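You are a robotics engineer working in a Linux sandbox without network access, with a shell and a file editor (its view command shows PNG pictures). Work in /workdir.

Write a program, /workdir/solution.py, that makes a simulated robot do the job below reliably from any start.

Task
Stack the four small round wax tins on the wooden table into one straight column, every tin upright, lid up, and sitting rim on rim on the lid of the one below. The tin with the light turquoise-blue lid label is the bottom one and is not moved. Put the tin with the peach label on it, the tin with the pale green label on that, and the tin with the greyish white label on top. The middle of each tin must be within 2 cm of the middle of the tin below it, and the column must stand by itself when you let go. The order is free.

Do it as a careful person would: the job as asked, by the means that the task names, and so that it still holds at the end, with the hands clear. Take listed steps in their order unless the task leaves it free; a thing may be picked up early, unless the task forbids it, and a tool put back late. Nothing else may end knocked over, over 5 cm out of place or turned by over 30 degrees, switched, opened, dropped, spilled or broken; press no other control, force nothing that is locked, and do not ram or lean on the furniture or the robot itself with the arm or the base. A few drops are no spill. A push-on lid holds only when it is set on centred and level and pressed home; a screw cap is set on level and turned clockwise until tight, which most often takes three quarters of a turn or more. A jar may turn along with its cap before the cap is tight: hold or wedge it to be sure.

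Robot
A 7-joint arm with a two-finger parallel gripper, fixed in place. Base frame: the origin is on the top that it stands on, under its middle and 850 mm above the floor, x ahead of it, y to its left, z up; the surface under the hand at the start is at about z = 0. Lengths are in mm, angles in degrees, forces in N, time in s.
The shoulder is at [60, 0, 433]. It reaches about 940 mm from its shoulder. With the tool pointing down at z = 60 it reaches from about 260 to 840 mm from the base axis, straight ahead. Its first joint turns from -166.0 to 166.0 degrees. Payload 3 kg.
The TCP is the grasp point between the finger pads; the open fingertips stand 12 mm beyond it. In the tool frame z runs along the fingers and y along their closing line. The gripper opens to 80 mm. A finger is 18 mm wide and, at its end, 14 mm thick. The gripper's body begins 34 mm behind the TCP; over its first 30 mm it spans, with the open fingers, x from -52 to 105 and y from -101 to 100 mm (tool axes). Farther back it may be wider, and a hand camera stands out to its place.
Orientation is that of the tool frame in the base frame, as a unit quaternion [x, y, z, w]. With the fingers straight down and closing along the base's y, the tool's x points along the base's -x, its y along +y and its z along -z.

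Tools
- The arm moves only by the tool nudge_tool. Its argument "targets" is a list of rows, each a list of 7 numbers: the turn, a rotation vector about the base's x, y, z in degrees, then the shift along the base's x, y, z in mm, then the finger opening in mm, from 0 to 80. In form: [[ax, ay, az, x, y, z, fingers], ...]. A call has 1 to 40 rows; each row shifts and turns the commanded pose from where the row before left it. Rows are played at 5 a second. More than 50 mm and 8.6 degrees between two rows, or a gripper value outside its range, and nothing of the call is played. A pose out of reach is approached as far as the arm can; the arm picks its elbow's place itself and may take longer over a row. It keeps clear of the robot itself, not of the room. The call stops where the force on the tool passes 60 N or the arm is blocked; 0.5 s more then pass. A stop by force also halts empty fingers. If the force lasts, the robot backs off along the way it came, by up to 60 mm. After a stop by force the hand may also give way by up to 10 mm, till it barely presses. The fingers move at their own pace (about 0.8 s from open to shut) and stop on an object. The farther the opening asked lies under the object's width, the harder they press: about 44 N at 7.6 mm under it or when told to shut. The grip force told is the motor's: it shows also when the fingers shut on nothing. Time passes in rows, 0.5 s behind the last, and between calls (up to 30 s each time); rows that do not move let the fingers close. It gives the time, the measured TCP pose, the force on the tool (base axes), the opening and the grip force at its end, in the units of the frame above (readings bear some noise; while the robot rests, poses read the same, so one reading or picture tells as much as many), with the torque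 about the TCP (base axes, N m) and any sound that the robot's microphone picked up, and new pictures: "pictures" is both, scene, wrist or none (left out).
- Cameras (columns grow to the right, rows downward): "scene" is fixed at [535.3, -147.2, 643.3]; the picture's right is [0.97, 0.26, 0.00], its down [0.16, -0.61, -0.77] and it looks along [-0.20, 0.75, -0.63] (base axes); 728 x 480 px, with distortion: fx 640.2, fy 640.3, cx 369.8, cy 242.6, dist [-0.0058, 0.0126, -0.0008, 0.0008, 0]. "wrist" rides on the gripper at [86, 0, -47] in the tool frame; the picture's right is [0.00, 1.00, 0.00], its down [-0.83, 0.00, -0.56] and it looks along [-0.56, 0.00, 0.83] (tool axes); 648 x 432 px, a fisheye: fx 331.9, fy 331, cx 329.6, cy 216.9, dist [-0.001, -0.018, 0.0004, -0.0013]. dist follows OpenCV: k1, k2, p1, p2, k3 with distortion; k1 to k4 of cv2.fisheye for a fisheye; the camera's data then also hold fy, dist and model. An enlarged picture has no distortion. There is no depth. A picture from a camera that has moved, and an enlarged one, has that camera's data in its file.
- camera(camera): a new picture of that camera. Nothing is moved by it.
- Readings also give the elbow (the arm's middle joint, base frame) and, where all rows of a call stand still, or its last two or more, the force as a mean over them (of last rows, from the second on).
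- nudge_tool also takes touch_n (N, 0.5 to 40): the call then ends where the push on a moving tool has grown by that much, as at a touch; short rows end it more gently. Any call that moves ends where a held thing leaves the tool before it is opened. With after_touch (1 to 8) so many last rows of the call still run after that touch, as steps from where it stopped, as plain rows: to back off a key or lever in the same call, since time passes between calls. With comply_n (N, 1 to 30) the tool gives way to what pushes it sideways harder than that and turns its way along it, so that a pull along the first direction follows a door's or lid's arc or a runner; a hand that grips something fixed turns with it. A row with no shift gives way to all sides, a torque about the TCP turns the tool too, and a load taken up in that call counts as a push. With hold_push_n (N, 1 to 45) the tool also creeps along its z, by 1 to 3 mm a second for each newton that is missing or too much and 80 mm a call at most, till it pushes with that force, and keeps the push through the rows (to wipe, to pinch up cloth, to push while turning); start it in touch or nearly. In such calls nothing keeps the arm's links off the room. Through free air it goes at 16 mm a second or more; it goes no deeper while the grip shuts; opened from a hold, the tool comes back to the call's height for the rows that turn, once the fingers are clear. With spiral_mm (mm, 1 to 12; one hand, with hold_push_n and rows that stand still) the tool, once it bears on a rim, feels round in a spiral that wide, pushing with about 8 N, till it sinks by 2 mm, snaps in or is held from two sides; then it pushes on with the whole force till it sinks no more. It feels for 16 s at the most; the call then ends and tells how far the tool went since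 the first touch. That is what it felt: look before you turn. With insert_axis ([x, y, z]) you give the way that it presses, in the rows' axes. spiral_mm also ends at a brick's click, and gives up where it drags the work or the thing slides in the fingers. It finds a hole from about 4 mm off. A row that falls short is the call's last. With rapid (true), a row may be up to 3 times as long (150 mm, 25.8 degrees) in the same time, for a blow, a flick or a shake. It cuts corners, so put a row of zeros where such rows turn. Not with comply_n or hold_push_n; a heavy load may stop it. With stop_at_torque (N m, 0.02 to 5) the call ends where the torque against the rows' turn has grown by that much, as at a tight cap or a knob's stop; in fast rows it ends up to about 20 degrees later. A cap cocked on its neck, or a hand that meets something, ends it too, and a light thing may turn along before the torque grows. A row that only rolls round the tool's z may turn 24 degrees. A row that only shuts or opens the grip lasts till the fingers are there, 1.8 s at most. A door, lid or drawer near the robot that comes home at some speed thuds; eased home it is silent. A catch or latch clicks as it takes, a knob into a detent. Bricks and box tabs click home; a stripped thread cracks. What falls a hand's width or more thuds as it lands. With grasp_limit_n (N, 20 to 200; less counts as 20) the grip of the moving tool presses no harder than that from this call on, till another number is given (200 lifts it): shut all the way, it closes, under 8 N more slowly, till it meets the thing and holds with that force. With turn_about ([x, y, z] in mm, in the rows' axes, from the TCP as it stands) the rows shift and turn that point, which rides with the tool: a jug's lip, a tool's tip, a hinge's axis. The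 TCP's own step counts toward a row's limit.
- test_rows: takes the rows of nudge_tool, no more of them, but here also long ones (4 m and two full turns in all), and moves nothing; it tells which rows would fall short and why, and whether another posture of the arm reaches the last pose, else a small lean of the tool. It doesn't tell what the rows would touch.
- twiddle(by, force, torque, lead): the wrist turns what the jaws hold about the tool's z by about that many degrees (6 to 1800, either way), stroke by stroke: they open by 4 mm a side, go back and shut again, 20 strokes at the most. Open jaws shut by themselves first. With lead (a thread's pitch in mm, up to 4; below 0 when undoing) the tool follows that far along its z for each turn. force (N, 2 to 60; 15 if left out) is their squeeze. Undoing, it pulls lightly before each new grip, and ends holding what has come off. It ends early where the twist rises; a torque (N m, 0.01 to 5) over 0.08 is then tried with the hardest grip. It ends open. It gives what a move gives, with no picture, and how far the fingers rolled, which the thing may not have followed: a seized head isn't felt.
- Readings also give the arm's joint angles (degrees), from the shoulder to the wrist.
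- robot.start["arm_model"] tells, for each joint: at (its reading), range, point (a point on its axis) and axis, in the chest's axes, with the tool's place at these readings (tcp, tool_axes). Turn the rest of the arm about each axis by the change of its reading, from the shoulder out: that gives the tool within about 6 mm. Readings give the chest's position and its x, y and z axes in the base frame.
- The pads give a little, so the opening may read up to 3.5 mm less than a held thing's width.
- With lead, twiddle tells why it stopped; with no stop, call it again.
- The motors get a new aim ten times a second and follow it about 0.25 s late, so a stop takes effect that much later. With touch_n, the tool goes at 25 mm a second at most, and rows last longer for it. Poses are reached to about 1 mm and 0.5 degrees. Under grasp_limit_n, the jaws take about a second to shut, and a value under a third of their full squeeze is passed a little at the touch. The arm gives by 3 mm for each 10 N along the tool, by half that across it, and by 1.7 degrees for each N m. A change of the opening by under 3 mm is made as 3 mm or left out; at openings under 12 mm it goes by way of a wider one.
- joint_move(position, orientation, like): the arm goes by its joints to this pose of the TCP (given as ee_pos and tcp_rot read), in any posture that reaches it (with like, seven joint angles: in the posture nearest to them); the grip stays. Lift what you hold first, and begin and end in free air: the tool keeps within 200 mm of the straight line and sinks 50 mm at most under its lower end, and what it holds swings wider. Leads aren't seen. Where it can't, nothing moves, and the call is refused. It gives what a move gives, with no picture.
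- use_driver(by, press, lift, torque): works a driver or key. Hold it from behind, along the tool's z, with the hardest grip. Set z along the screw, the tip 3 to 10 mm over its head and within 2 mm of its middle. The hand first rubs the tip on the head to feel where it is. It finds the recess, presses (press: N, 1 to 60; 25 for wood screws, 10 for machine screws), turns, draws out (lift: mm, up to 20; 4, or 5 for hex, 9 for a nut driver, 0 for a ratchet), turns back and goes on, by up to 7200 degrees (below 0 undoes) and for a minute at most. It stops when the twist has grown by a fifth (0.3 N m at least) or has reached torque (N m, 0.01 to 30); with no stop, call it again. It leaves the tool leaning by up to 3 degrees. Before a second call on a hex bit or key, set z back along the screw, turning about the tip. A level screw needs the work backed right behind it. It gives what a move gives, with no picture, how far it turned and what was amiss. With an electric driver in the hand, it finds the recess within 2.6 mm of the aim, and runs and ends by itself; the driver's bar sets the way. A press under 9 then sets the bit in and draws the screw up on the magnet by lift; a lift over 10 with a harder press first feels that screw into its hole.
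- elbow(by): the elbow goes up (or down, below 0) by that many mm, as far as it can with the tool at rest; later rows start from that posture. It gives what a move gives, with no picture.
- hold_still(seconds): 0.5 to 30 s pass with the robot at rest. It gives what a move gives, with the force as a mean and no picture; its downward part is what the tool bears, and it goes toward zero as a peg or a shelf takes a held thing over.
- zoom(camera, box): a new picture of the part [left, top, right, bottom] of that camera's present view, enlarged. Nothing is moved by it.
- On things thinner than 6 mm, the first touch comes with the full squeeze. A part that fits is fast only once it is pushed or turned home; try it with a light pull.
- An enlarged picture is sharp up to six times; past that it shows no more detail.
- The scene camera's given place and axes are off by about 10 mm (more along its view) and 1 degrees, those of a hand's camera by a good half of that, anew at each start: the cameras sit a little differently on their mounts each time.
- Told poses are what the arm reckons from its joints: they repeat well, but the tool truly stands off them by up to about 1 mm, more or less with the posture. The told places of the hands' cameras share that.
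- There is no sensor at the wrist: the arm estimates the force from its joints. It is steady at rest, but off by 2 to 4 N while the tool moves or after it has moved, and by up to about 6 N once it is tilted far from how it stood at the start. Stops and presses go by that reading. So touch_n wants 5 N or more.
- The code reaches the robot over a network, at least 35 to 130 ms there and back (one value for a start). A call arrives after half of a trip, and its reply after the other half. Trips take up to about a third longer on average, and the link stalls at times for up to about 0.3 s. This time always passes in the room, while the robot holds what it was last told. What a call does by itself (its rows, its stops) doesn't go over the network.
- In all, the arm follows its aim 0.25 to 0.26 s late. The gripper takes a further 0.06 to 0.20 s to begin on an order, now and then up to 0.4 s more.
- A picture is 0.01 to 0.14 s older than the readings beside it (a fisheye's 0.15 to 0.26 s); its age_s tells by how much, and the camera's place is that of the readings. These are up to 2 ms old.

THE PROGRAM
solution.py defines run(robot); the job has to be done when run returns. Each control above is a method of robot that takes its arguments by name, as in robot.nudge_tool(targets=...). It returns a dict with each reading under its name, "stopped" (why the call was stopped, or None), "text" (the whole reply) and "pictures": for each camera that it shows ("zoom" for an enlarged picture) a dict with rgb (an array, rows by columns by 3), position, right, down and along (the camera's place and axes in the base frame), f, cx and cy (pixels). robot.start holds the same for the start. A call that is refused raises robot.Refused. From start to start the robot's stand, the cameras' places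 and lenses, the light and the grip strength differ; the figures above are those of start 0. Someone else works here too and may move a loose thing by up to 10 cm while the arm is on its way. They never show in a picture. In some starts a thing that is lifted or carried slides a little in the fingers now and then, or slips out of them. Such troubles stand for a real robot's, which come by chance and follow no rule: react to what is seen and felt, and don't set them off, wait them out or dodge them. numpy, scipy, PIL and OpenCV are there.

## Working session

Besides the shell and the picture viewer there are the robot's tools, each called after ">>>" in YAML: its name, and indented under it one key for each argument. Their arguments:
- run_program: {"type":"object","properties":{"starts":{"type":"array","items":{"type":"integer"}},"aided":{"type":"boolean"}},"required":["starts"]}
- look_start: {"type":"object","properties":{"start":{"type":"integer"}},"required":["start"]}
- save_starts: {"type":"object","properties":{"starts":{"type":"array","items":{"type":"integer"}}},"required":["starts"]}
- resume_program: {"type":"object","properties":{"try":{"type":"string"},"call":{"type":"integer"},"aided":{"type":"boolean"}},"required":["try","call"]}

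Start 0 reads:
clock: 0.0
ee_pos: [62.5, 432.6, 302.0]
tcp_rot: [0.0, 1.0, 0.0, 0.0]
ft_force: [0.0, 0.0, 0.0]
moment: [0.0, 0.0, 0.0]
width: 80.0
gripper_force: 0.1
joint angles: [62.5, -8.5, 27.7, 148.8, 6.3, 38.9, 85.1]
elbow: [37.8, 40.1, 756.0]
chest position: [-0.0, -0.1, 433.0]
chest axes: [[1.0, -0.0004, 0.0], [0.0004, 1.0, 0.0], [0.0, 0.0, 1.0]]
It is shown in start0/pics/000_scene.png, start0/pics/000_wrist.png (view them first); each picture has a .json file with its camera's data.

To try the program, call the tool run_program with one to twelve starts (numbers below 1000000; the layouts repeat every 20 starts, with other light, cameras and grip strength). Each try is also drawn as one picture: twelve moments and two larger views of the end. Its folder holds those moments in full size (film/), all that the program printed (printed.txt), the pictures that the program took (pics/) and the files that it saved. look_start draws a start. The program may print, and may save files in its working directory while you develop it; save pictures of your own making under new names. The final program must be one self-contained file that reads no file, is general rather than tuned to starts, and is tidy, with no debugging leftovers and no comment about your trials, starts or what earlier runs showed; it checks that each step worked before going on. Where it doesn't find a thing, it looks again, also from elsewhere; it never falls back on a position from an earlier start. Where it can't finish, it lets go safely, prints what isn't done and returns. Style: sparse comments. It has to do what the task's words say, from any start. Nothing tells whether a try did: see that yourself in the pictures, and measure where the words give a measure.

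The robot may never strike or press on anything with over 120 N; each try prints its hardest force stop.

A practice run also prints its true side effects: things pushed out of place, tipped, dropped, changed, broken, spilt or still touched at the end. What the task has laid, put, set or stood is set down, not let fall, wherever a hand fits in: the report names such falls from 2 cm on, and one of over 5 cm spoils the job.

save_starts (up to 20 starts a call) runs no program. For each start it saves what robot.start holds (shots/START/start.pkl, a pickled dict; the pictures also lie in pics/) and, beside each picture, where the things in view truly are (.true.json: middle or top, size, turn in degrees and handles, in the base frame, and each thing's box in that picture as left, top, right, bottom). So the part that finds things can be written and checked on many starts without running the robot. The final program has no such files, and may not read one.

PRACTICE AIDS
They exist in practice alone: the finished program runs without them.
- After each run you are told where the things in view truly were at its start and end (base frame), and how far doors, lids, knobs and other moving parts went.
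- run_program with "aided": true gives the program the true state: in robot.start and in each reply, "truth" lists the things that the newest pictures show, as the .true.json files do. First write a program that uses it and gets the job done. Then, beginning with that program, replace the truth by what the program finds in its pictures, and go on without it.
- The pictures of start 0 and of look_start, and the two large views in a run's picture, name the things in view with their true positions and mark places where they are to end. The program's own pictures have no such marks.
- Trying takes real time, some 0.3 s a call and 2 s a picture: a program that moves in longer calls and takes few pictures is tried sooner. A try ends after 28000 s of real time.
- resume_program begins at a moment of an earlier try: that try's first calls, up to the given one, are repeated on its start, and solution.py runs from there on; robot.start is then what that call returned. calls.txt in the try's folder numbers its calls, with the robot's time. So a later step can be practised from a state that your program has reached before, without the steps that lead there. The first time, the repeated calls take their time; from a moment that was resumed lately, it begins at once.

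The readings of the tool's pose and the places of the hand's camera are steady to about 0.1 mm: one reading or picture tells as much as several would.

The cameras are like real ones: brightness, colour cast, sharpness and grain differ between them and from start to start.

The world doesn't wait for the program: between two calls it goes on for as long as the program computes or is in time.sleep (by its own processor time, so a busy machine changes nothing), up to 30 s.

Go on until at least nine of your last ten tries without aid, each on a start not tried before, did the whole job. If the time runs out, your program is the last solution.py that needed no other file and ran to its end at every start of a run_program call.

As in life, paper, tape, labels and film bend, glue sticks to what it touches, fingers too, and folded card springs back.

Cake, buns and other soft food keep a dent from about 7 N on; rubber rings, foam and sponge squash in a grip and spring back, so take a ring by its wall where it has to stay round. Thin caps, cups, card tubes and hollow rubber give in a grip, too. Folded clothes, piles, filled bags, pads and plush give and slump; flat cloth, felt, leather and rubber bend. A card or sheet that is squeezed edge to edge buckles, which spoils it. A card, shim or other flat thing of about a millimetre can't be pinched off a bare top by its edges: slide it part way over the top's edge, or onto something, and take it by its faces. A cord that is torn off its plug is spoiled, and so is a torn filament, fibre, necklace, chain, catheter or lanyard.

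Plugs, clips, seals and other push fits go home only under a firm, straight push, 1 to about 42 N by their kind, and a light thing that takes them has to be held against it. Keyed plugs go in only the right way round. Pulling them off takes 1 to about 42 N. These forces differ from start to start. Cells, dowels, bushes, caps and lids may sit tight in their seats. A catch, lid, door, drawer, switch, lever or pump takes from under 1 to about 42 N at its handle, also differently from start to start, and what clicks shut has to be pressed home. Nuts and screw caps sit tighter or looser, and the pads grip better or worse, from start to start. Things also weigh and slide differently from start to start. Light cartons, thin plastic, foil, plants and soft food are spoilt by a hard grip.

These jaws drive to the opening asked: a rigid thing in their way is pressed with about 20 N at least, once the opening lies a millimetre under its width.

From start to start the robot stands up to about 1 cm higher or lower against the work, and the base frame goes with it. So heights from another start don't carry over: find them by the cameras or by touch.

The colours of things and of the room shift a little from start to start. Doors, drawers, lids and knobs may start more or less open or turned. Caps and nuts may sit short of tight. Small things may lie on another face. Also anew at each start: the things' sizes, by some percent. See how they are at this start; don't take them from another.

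```bash
cd /workdir; ls -laR . | head -50; cat start0/pics/*.json
```

```text
.:
total 16
drwxr-xr-x  4 agent agent 4096 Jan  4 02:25 .
drwxr-xr-x 22 root  root  4096 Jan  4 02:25 ..
drwxr-xr-x  2 agent agent 4096 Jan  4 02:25 pics
drwxr-xr-x  3 agent agent 4096 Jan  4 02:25 start0

./pics:
total 8
drwxr-xr-x 2 agent agent 4096 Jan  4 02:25 .
drwxr-xr-x 4 agent agent 4096 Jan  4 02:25 ..

./start0:
total 12
drwxr-xr-x 3 agent agent 4096 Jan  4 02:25 .
drwxr-xr-x 4 agent agent 4096 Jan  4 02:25 ..
drwxr-xr-x 2 agent agent 4096 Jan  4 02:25 pics

./start0/pics:
total 988
drwxr-xr-x 2 agent agent   4096 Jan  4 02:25 .
drwxr-xr-x 3 agent agent   4096 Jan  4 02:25 ..
-rw-r--r-- 1 agent agent    274 Jan  1  1970 000_scene.json
-rw-r--r-- 1 agent agent 535115 Jan  1  1970 000_scene.png
-rw-r--r-- 1 agent agent    270 Jan  1  1970 000_wrist.json
-rw-r--r-- 1 agent agent 458072 Jan  1  1970 000_wrist.png
{"position": [535.3, -147.2, 643.3], "right": [0.9659, 0.2589, 0.0], "down": [0.1641, -0.6123, -0.7734], "along": [-0.2003, 0.7471, -0.6339], "f": 640.2, "cx": 369.8, "cy": 242.6, "fy": 640.3, "dist": [-0.0058, 0.0126, -0.0008, 0.0008, 0], "model": "radial", "age_s": 0.042}{"position": [-22.2, 432.7, 350.4], "right": [0.0014, 1.0, -0.0005], "down": [0.8276, -0.0009, 0.5613], "along": [0.5613, -0.0011, -0.8276], "f": 331.9, "cx": 329.6, "cy": 216.9, "fy": 331.0, "dist": [-0.001, -0.018, 0.0004, -0.0013], "model": "fisheye", "age_s": 0.198}
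```

View /workdir/start0/pics/000_scene.png

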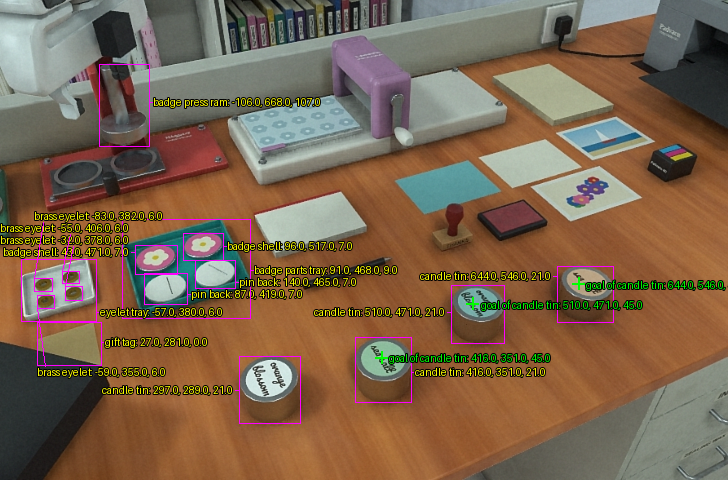

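View /workdir/start0/pics/000_wrist.png

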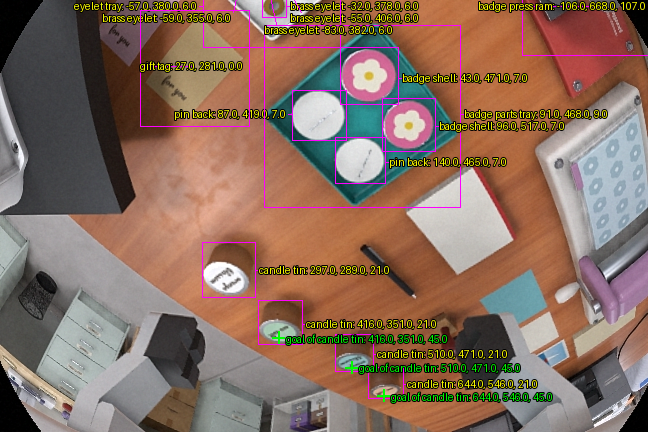

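>>> save_starts:
  starts: [0,1,2,3,4,5,6,7,8,9,10,11,12,13,14,15,16,17,18,19]

```text
shots/0: start.pkl, pics/000_scene.true.json, pics/000_wrist.true.json
shots/1: start.pkl, pics/000_scene.true.json, pics/000_wrist.true.json
shots/2: start.pkl, pics/000_scene.true.json, pics/000_wrist.true.json
shots/3: start.pkl, pics/000_scene.true.json, pics/000_wrist.true.json
shots/4: start.pkl, pics/000_scene.true.json, pics/000_wrist.true.json
shots/5: start.pkl, pics/000_scene.true.json, pics/000_wrist.true.json
shots/6: start.pkl, pics/000_scene.true.json, pics/000_wrist.true.json
shots/7: start.pkl, pics/000_scene.true.json, pics/000_wrist.true.json
shots/8: start.pkl, pics/000_scene.true.json, pics/000_wrist.true.json
shots/9: start.pkl, pics/000_scene.true.json, pics/000_wrist.true.json
shots/10: start.pkl, pics/000_scene.true.json, pics/000_wrist.true.json
shots/11: start.pkl, pics/000_scene.true.json, pics/000_wrist.true.json
shots/12: start.pkl, pics/000_scene.true.json, pics/000_wrist.true.json
shots/13: start.pkl, pics/000_scene.true.json, pics/000_wrist.true.json
shots/14: start.pkl, pics/000_scene.true.json, pics/000_wrist.true.json
shots/15: start.pkl, pics/000_scene.true.json, pics/000_wrist.true.json
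shots/16: start.pkl, pics/000_scene.true.json, pics/000_wrist.true.json
shots/17: start.pkl, pics/000_scene.true.json, pics/000_wrist.true.json
shots/18: start.pkl, pics/000_scene.true.json, pics/000_wrist.true.json
shots/19: start.pkl, pics/000_scene.true.json, pics/000_wrist.true.json
```

```bash
cd /workdir; ls -R shots | head -30; cat shots/0/pics/*scene*.true.json; nproc; python -c "import cv2,scipy,numpy,sys;print(cv2.__version__,scipy.__version__,numpy.__version__,sys.version)"
```

```text
shots:
0
1
10
11
12
13
14
15
16
17
18
19
2
3
4
5
6
7
8
9

shots/0:
pics
start.pkl

shots/0/pics:
000_scene.json
000_scene.png
000_scene.true.json
{"time_s": 0.0, "things": [{"name": "candle tin", "centre": [644.0, 546.0, 21.0], "size": [66.0, 64.0, 42.0], "yaw": -49.0, "tilt": 0, "foot_top_z": [0.0, 42.0], "box": [557, 266, 613, 322]}, {"name": "candle tin", "centre": [510.0, 471.0, 21.0], "size": [66.0, 64.0, 42.0], "yaw": -49.0, "tilt": 0, "foot_top_z": [0.0, 42.0], "box": [451, 285, 504, 343]}, {"name": "candle tin", "centre": [416.0, 351.0, 21.0], "size": [66.0, 64.0, 42.0], "yaw": -49.0, "tilt": 0, "foot_top_z": [0.0, 42.0], "box": [355, 337, 411, 402]}, {"name": "candle tin", "centre": [297.0, 289.0, 21.0], "size": [66.0, 64.0, 42.0], "yaw": -49.0, "tilt": 0, "foot_top_z": [0.0, 42.0], "box": [239, 356, 300, 423]}, {"name": "pin back", "centre": [87.0, 419.0, 7.0], "size": [56.0, 55.0, 6.0], "yaw": -49.0, "tilt": 0, "foot_top_z": [4.0, 10.0], "box": [144, 273, 187, 304]}, {"name": "badge shell", "centre": [43.0, 471.0, 7.0], "size": [58.0, 57.0, 6.0], "yaw": -49.0, "tilt": 0, "foot_top_z": [4.0, 10.0], "box": [135, 245, 177, 274]}, {"name": "badge parts tray", "centre": [91.0, 468.0, 9.0], "size": [150.0, 150.0, 18.0], "yaw": -49.0, "tilt": 0, "foot_top_z": [0.0, 18.0],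 "box": [122, 219, 250, 318]}, {"name": "pin back", "centre": [140.0, 465.0, 7.0], "size": [56.0, 55.0, 6.0], "yaw": -19.0, "tilt": 0, "foot_top_z": [4.0, 10.0], "box": [195, 260, 235, 288]}, {"name": "badge shell", "centre": [96.0, 517.0, 7.0], "size": [58.0, 57.0, 6.0], "yaw": -49.0, "tilt": 0, "foot_top_z": [4.0, 10.0], "box": [183, 233, 223, 260]}, {"name": "brass eyelet", "centre": [-32.0, 378.0, 6.0], "size": [21.0, 20.0, 4.0], "yaw": -49.0, "tilt": 0, "foot_top_z": [4.0, 8.0], "box": [65, 286, 82, 300]}, {"name": "brass eyelet", "centre": [-55.0, 406.0, 6.0], "size": [21.0, 20.0, 4.0], "yaw": -49.0, "tilt": 0, "foot_top_z": [4.0, 8.0], "box": [62, 271, 79, 283]}, {"name": "eyelet tray", "centre": [-57.0, 380.0, 6.0], "size": [90.0, 90.0, 12.0], "yaw": -49.0, "tilt": 0, "foot_top_z": [0.0, 12.0], "box": [21, 259, 96, 321]}, {"name": "brass eyelet", "centre": [-59.0, 355.0, 6.0], "size": [21.0, 20.0, 4.0], "yaw": -49.0, "tilt": 0, "foot_top_z": [4.0, 8.0], "box": [37, 295, 54, 308]}, {"name": "brass eyelet", "centre": [-83.0, 382.0, 6.0], "size": [21.0, 20.0, 4.0], "yaw": -49.0, "tilt": 0, "foot_top_z": [4.0, 8.0], "box": [34, 278, 52, 291]}, {"name": "gift tag", "centre": [27.0, 281.0, 0.0], "corners": [[86.0, 266.0, 0.0], [21.0, 342.0, 0.0], [-32.0, 297.0, 0.0], [33.0, 221.0, 0.0]], "top_z": 0.0, "own_corners": [[33.0, 221.0, 0.0], [86.0, 266.0, 0.0], [21.0, 342.0, 0.0], [-32.0, 297.0, 0.0]], "lies_open": 1.0, "box": [37, 322, 101, 365]}, {"name": "badge press ram", "centre": [-106.0, 668.0, 107.0], "moves": "slides", "axis": [0.0, 0.0, -1.0], "now": -0.0, "shut_open": [0.0, 48.0], "box": [99, 64, 149, 146]}]}2
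4.12.0 1.16.1 2.3.5 3.13.15 (main, Aug  5 2026, 12:25:43) [GCC 15.3.0]
```

```bash
cd /workdir; cat > /tmp/a.py <<'E'
import pickle, json, numpy as np
from PIL import Image
for s in range(20):
    d=pickle.load(open(f'shots/{s}/start.pkl','rb'))
    if s==0:
        for k,v in d.items():
            if k!='pictures': print(k,repr(v))
        print({k:{a:(b if a!='rgb' else b.shape) for a,b in v.items()} for k,v in d['pictures'].items()})
    t=json.load(open(f'shots/{s}/pics/000_scene.true.json'))['things']
    print(s,d['ee_pos'],d['tcp_rot'],d['pictures']['scene']['position'],d['pictures']['scene']['along'],d['pictures']['scene']['f'], d['pictures']['wrist']['f'],np.round(np.array(d['pictures']['wrist']['position'])-d['ee_pos'],1))
    for x in t:
        if 'tin' in x['name']: print('    ',x['name'],x['centre'],x['size'],x['foot_top_z'],x['tilt'],x['box'], round(np.hypot(*x['centre'][:2])))
for k in range(0,20,4):
    im=Image.new('RGB',(728*2,480*2))
    for i in range(4):
        d=pickle.load(open(f'shots/{k+i}/start.pkl','rb'))
        im.paste(Image.fromarray(d['pictures']['scene']['rgb']),(728*(i%2),480*(i//2)))
    im.save(f'/tmp/m{k//4}.png')
E
python /tmp/a.py
```

```text
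stopped None
text 'clock: 0.0\nee_pos: [62.5, 432.6, 302.0]\ntcp_rot: [0.0, 1.0, 0.0, 0.0]\nft_force: [0.0, 0.0, 0.0]\nmoment: [0.0, 0.0, 0.0]\nwidth: 80.0\ngripper_force: 0.1\njoint angles: [62.5, -8.5, 27.7, 148.8, 6.3, 38.9, 85.1]\nelbow: [37.8, 40.1, 756.0]\nchest position: [-0.0, -0.1, 433.0]\nchest axes: [[1.0, -0.0004, 0.0], [0.0004, 1.0, 0.0], [0.0, 0.0, 1.0]]'
clock 0.0
ee_pos [62.5, 432.6, 302.0]
tcp_rot [0.0, 1.0, 0.0, 0.0]
ft_force [0.0, 0.0, 0.0]
moment [0.0, 0.0, 0.0]
width 80.0
gripper_force 0.1
joint angles [62.5, -8.5, 27.7, 148.8, 6.3, 38.9, 85.1]
elbow [37.8, 40.1, 756.0]
chest position [-0.0, -0.1, 433.0]
chest axes [[1.0, -0.0004, 0.0], [0.0004, 1.0, 0.0], [0.0, 0.0, 1.0]]
arm_model {'at': [62.54, -8.54, 27.72, 148.83, 6.33, 38.88, 85.08], 'range': [[-164.0, 164.0], [-99.0, 99.0], [-164.0, 164.0], [6.0, 174.0], [-164.0, 164.0], [-33.0, 179.0], [-209.0, 119.0]], 'point': [[60.0, 0.0, 0.0], [60.0, 0.0, 0.0], [38.4, -41.7, 312.5], [37.6, 40.1, 323.4], [54.8, 344.8, 76.1], [54.8, 344.8, 76.1], [62.3, 432.5, -30.8]], 'axis': [[0.0, 0.0, 1.0], [-0.8873, 0.4612, 0.0], [-0.0685, -0.1318, 0.9889], [-0.9976, 0.0001, -0.0691], [0.0539, 0.6258, -0.7781], [-0.9963, 0.0861, 0.0002], [-0.0001, 0.0006, -1.0]], 'slides': [False, False, False, False, False, False, False], 'tcp': [62.3, 432.6, -130.8], 'tool_axes': [[-1.0, 0.0004, 0.0001], [0.0004, 1.0, 0.0006], [-0.0001, 0.0006, -1.0]]}
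{'scene': {'position': array([ 535.3, -147.2,  643.3]), 'right': array([0.9659, 0.2589, 0.    ]), 'down': array([ 0.1641, -0.6123, -0.7734]), 'along': array([-0.2003,  0.7471, -0.6339]), 'f': 640.2, 'cx': 369.8, 'cy': 242.6, 'fy': 640.3, 'dist': array([-0.0058,  0.0126, -0.0008,  0.0008,  0.    ]), 'model': 'radial', 'age_s': 0.042, 'rgb': (480, 728, 3)}, 'wrist': {'position': array([-22.2, 432.7, 350.4]), 'right': array([ 1.4e-03,  1.0e+00, -5.0e-04]), 'down': array([ 0.8276, -0.0009,  0.5613]), 'along': array([ 0.5613, -0.0011, -0.8276]), 'f': 331.9, 'cx': 329.6, 'cy': 216.9, 'fy': 331.0, 'dist': array([-0.001 , -0.018 ,  0.0004, -0.0013]), 'model': 'fisheye', 'age_s': 0.198, 'rgb': (432, 648, 3)}}
0 [62.5, 432.6, 302.0] [0.0, 1.0, 0.0, 0.0] [ 535.3 -147.2  643.3] [-0.2003  0.7471 -0.6339] 640.2 331.9 [-84.7   0.1  48.4]
     candle tin [644.0, 546.0, 21.0] [66.0, 64.0, 42.0] [0.0, 42.0] 0 [557, 266, 613, 322] 844
     candle tin [510.0, 471.0, 21.0] [66.0, 64.0, 42.0] [0.0, 42.0] 0 [451, 285, 504, 343] 694
     candle tin [416.0, 351.0, 21.0] [66.0, 64.0, 42.0] [0.0, 42.0] 0 [355, 337, 411, 402] 544
     candle tin [297.0, 289.0, 21.0] [66.0, 64.0, 42.0] [0.0, 42.0] 0 [239, 356, 300, 423] 414
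1 [281.7, 480.0, 254.8] [0.001, 1.0, 0.0, 0.0] [751.8 734.6 773.4] [-0.4626 -0.3439 -0.8172] 476.6 331.9 [-84.9   0.1  48.1]
     candle tin [559.0, 634.0, 17.0] [66.0, 64.0, 42.0] [-4.0, 38.0] 0 [380, 386, 423, 435] 845
     candle tin [437.0, 542.0, 17.0] [66.0, 64.0, 42.0] [-4.0, 38.0] 0 [379, 299, 418, 343] 696
     candle tin [360.0, 410.0, 17.0] [66.0, 64.0, 42.0] [-4.0, 38.0] 0 [348, 234, 383, 274] 546
     candle tin [252.0, 332.0, 17.0] [66.0, 64.0, 42.0] [-4.0, 38.0] 0 [352, 181, 384, 218] 417
2 [552.9, 86.8, 235.9] [-0.001, 1.0, 0.001, 0.0] [-121.9  505.1  603.9] [ 0.7276 -0.2424 -0.6418] 640.2 331.9 [-84.5  -0.4  48.3]
     candle tin [563.0, 572.0, 11.0] [66.0, 64.0, 42.0] [-10.0, 32.0] 0 [129, 252, 184, 307] 803
     candle tin [440.0, 481.0, 11.0] [66.0, 64.0, 42.0] [-10.0, 32.0] 0 [211, 298, 267, 358] 652
     candle tin [361.0, 351.0, 11.0] [66.0, 64.0, 42.0] [-10.0, 32.0] 0 [331, 317, 387, 380] 504
     candle tin [251.0, 275.0, 11.0] [66.0, 64.0, 42.0] [-10.0, 32.0] 0 [425, 368, 486, 438] 372
3 [202.5, 475.4, 264.0] [0.0, 1.0, -0.001, 0.0] [902.6 713.4 656.4] [-0.6355 -0.3409 -0.6928] 507.8 331.9 [-84.9   0.   48.5]
     candle tin [593.0, 576.0, 16.0] [66.0, 64.0, 42.0] [-5.0, 37.0] 0 [378, 370, 425, 427] 827
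     candle tin [465.0, 493.0, 16.0] [66.0, 64.0, 42.0] [-5.0, 37.0] 0 [368, 287, 410, 336] 678
     candle tin [379.0, 366.0, 16.0] [66.0, 64.0, 42.0] [-5.0, 37.0] 0 [328, 231, 366, 273] 527
     candle tin [265.0, 297.0, 16.0] [66.0, 64.0, 42.0] [-5.0, 37.0] 0 [329, 186, 362, 223] 398
4 [419.6, 244.9, 219.5] [0.002, 1.0, 0.0, 0.0] [-45.4 467.5 788.5] [ 0.5422 -0.1527 -0.8263] 640.2 331.9 [-82.    0.   44.6]
     candle tin [536.0, 579.0, 19.0] [66.0, 64.0, 42.0] [-2.0, 40.0] 0 [160, 216, 211, 266] 789
     candle tin [411.0, 491.0, 19.0] [66.0, 64.0, 42.0] [-2.0, 40.0] 0 [235, 270, 285, 324] 640
     candle tin [330.0, 361.0, 19.0] [66.0, 64.0, 42.0] [-2.0, 40.0] 0 [340, 296, 389, 353] 489
     candle tin [219.0, 287.0, 19.0] [66.0, 64.0, 42.0] [-2.0, 40.0] 0 [417, 355, 471, 414] 361
5 [195.4, -445.9, 311.0] [-0.002, 1.0, -0.002, -0.001] [-364.4 -909.9  697.8] [ 0.5316  0.4319 -0.7287] 560.4 331.9 [-84.6  -0.1  48.2]
     candle tin [16.0, -826.0, 12.0] [66.0, 64.0, 42.0] [-9.0, 33.0] 0 [475, 382, 530, 442] 826
     candle tin [42.0, -675.0, 12.0] [66.0, 64.0, 42.0] [-9.0, 33.0] 0 [398, 311, 445, 364] 676
     candle tin [9.0, -526.0, 12.0] [66.0, 64.0, 42.0] [-9.0, 33.0] 0 [307, 274, 350, 324] 526
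     candle tin [36.0, -395.0, 12.0] [66.0, 64.0, 42.0] [-9.0, 33.0] 0 [261, 227, 302, 272] 397
6 [484.7, -26.7, 309.5] [-0.001, 1.0, 0.0, -0.001] [-18.2 428.8 704.5] [ 0.626  -0.1746 -0.76  ] 618.4 331.9 [-84.6  -0.3  48.6]
     candle tin [625.0, 552.0, 16.0] [66.0, 64.0, 42.0] [-5.0, 37.0] 0 [138, 227, 190, 279] 834
     candle tin [495.0, 472.0, 16.0] [66.0, 64.0, 42.0] [-5.0, 37.0] 0 [202, 284, 256, 340] 684
     candle tin [404.0, 349.0, 16.0] [66.0, 64.0, 42.0] [-5.0, 37.0] 0 [307, 318, 358, 377] 534
     candle tin [288.0, 283.0, 16.0] [66.0, 64.0, 42.0] [-5.0, 37.0] 0 [382, 383, 437, 448] 404
7 [-210.9, -357.7, 224.6] [0.0, 1.0, 0.0, 0.0] [ 353.1 -653.4  790.6] [-0.525   0.1834 -0.8311] 640.2 331.9 [-84.6  -0.1  48.5]
     candle tin [10.0, -773.0, 18.0] [66.0, 64.0, 42.0] [-3.0, 39.0] 0 [155, 368, 215, 429] 773
     candle tin [34.0, -622.0, 18.0] [66.0, 64.0, 42.0] [-3.0, 39.0] 0 [280, 350, 334, 410] 623
     candle tin [-1.0, -473.0, 18.0] [66.0, 64.0, 42.0] [-3.0, 39.0] 0 [384, 295, 434, 351] 473
     candle tin [24.0, -342.0, 18.0] [66.0, 64.0, 42.0] [-3.0, 39.0] 0 [479, 283, 533, 340] 343
8 [137.5, 442.7, 270.1] [0.0, 1.0, 0.0, 0.0] [791.4 -81.2 582.2] [-0.5322  0.6443 -0.5492] 640.2 331.9 [-84.5   0.3  48.3]
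     candle tin [637.0, 532.0, 18.0] [66.0, 64.0, 42.0] [-3.0, 39.0] 0 [552, 349, 613, 410] 830
     candle tin [505.0, 455.0, 18.0] [66.0, 64.0, 42.0] [-3.0, 39.0] 0 [430, 335, 484, 395] 680
     candle tin [414.0, 332.0, 18.0] [66.0, 64.0, 42.0] [-3.0, 39.0] 0 [309, 353, 364, 416] 531
     candle tin [297.0, 268.0, 18.0] [66.0, 64.0, 42.0] [-3.0, 39.0] 0 [203, 339, 259, 400] 400
9 [280.6, 329.9, 305.5] [0.0, 1.0, 0.001, 0.002] [838.  -94.8 588.9] [-0.6149  0.5659 -0.5492] 640.2 331.9 [-84.9  -0.2  47.8]
     candle tin [578.0, 495.0, 19.0] [66.0, 64.0, 42.0] [-2.0, 40.0] 0 [558, 326, 617, 386] 761
     candle tin [443.0, 422.0, 19.0] [66.0, 64.0, 42.0] [-2.0, 40.0] 0 [442, 304, 493, 359] 612
     candle tin [348.0, 302.0, 19.0] [66.0, 64.0, 42.0] [-2.0, 40.0] 0 [325, 310, 376, 367] 461
     candle tin [229.0, 242.0, 19.0] [66.0, 64.0, 42.0] [-2.0, 40.0] 0 [235, 290, 285, 344] 333
10 [483.1, 43.8, 280.9] [0.001, 1.0, 0.0, 0.0] [725.8 795.  736.1] [-0.2815 -0.546  -0.7891] 479.7 331.9 [-84.6   0.3  48.6]
     candle tin [692.0, 567.0, 13.0] [66.0, 64.0, 42.0] [-8.0, 34.0] 0 [306, 387, 350, 437] 895
     candle tin [558.0, 494.0, 13.0] [66.0, 64.0, 42.0] [-8.0, 34.0] 0 [365, 315, 404, 361] 745
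     candle tin [463.0, 374.0, 13.0] [66.0, 64.0, 42.0] [-8.0, 34.0] 0 [383, 246, 418, 286] 595
     candle tin [344.0, 313.0, 13.0] [66.0, 64.0, 42.0] [-8.0, 34.0] 0 [420, 203, 455, 241] 465
11 [-24.5, 476.8, 259.8] [0.0, 1.0, 0.0, 0.0] [311.8 -59.7 726.2] [-0.0939  0.6723 -0.7343] 640.2 331.9 [-84.6  -0.1  48.7]
     candle tin [476.0, 626.0, 16.0] [66.0, 64.0, 42.0] [-5.0, 37.0] 0 [517, 221, 567, 272] 786
     candle tin [359.0, 528.0, 16.0] [66.0, 64.0, 42.0] [-5.0, 37.0] 0 [436, 263, 486, 318] 638
     candle tin [290.0, 391.0, 16.0] [66.0, 64.0, 42.0] [-5.0, 37.0] 0 [375, 337, 428, 398] 487
     candle tin [186.0, 308.0, 16.0] [66.0, 64.0, 42.0] [-5.0, 37.0] 0 [276, 384, 334, 451] 360
12 [555.3, -72.4, 229.3] [0.0, 1.0, 0.0, 0.0] [395.7 553.4 646.5] [ 0.2066 -0.754  -0.6235] 640.2 331.9 [-84.8   0.   48.3]
     candle tin [839.0, 2.0, 15.0] [66.0, 64.0, 42.0] [-6.0, 36.0] 0 [149, 273, 200, 324] 839
     candle tin [687.0, 24.0, 15.0] [66.0, 64.0, 42.0] [-6.0, 36.0] 0 [240, 302, 291, 358] 687
     candle tin [539.0, -15.0, 15.0] [66.0, 64.0, 42.0] [-6.0, 36.0] 0 [354, 305, 402, 360] 539
     candle tin [408.0, 8.0, 15.0] [66.0, 64.0, 42.0] [-6.0, 36.0] 0 [446, 336, 499, 395] 408
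13 [556.0, -66.8, 251.5] [0.0, 1.0, 0.0, 0.0] [274.5 431.2 690.4] [ 0.4589 -0.5412 -0.7046] 640.2 331.9 [-84.7   0.1  48.3]
     candle tin [908.0, 86.0, 11.0] [66.0, 64.0, 42.0] [-10.0, 32.0] 0 [181, 227, 230, 277] 912
     candle tin [756.0, 100.0, 11.0] [66.0, 64.0, 42.0] [-10.0, 32.0] 0 [241, 280, 292, 335] 763
     candle tin [609.0, 55.0, 11.0] [66.0, 64.0, 42.0] [-10.0, 32.0] 0 [341, 313, 392, 371] 611
     candle tin [477.0, 72.0, 11.0] [66.0, 64.0, 42.0] [-10.0, 32.0] 0 [414, 375, 469, 439] 482
14 [64.8, 474.3, 314.9] [0.0, 1.0, 0.001, 0.0] [ 375.5 -140.6  623.6] [-0.0519  0.7848 -0.6176] 640.2 331.9 [-84.4  -0.3  48.1]
     candle tin [621.0, 599.0, 12.0] [66.0, 64.0, 42.0] [-9.0, 33.0] 0 [535, 242, 584, 291] 863
     candle tin [492.0, 517.0, 12.0] [66.0, 64.0, 42.0] [-9.0, 33.0] 0 [451, 274, 501, 327] 714
     candle tin [406.0, 391.0, 12.0] [66.0, 64.0, 42.0] [-9.0, 33.0] 0 [385, 336, 439, 398] 564
     candle tin [291.0, 322.0, 12.0] [66.0, 64.0, 42.0] [-9.0, 33.0] 0 [283, 375, 341, 441] 434
15 [493.3, 264.8, 278.5] [0.0, 1.0, 0.0, 0.0] [  1.8 621.5 740.9] [ 0.5036 -0.3935 -0.7691] 640.2 331.9 [-84.6   0.   48.7]
     candle tin [561.0, 534.0, 11.0] [66.0, 64.0, 42.0] [-10.0, 32.0] 0 [133, 260, 190, 318] 775
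     candle tin [430.0, 454.0, 11.0] [66.0, 64.0, 42.0] [-10.0, 32.0] 0 [237, 295, 291, 355] 625
     candle tin [340.0, 330.0, 11.0] [66.0, 64.0, 42.0] [-10.0, 32.0] 0 [358, 294, 410, 353] 474
     candle tin [225.0, 264.0, 11.0] [66.0, 64.0, 42.0] [-10.0, 32.0] 0 [455, 328, 513, 391] 347
16 [471.1, 116.6, 257.8] [-0.001, 1.0, 0.0, 0.0] [730.8 822.1 757.5] [-0.3121 -0.5038 -0.8054] 480.1 331.9 [-84.8   0.   48.2]
     candle tin [577.0, 660.0, 12.0] [66.0, 64.0, 42.0] [-9.0, 33.0] 0 [381, 395, 427, 448] 877
     candle tin [458.0, 564.0, 12.0] [66.0, 64.0, 42.0] [-9.0, 33.0] 0 [409, 309, 450, 355] 727
     candle tin [385.0, 430.0, 12.0] [66.0, 64.0, 42.0] [-9.0, 33.0] 0 [398, 237, 435, 278] 577
     candle tin [279.0, 349.0, 12.0] [66.0, 64.0, 42.0] [-9.0, 33.0] 0 [419, 187, 453, 225] 447
17 [258.1, 410.9, 213.8] [0.0, 1.0, 0.0, 0.0] [ 511.2 -142.1  647.5] [-0.2745  0.7395 -0.6146] 640.2 331.9 [-84.5   0.2  48.1]
     candle tin [524.0, 607.0, 14.0] [66.0, 64.0, 42.0] [-7.0, 35.0] 0 [525, 276, 575, 327] 802
     candle tin [402.0, 516.0, 14.0] [66.0, 64.0, 42.0] [-7.0, 35.0] 0 [429, 296, 477, 349] 654
     candle tin [324.0, 384.0, 14.0] [66.0, 64.0, 42.0] [-7.0, 35.0] 0 [344, 345, 394, 405] 502
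     candle tin [215.0, 308.0, 14.0] [66.0, 64.0, 42.0] [-7.0, 35.0] 0 [238, 366, 293, 428] 376
18 [531.1, 56.2, 257.6] [0.0, 1.0, 0.0, 0.0] [-11.1 435.3 754.5] [ 0.5682 -0.0492 -0.8214] 616.7 331.9 [-84.8  -0.3  48.4]
     candle tin [550.0, 680.0, 16.0] [66.0, 64.0, 42.0] [-5.0, 37.0] 0 [152, 197, 204, 250] 875
     candle tin [433.0, 581.0, 16.0] [66.0, 64.0, 42.0] [-5.0, 37.0] 0 [216, 260, 270, 317] 725
     candle tin [363.0, 446.0, 16.0] [66.0, 64.0, 42.0] [-5.0, 37.0] 0 [320, 299, 372, 358] 575
     candle tin [258.0, 363.0, 16.0] [66.0, 64.0, 42.0] [-5.0, 37.0] 0 [393, 370, 450, 434] 445
19 [136.3, 505.0, 300.4] [0.002, 1.0, 0.0, 0.0] [-169.6  878.2  671.1] [ 0.6039 -0.5455 -0.5811] 640.2 331.9 [-84.3   0.3  48.5]
     candle tin [523.0, 613.0, 15.0] [66.0, 64.0, 42.0] [-6.0, 36.0] 0 [152, 328, 203, 380] 806
     candle tin [402.0, 519.0, 15.0] [66.0, 64.0, 42.0] [-6.0, 36.0] 0 [256, 341, 305, 395] 656
     candle tin [326.0, 387.0, 15.0] [66.0, 64.0, 42.0] [-6.0, 36.0] 0 [363, 326, 410, 377] 506
     candle tin [218.0, 308.0, 15.0] [66.0, 64.0, 42.0] [-6.0, 36.0] 0 [455, 339, 504, 392] 377
```

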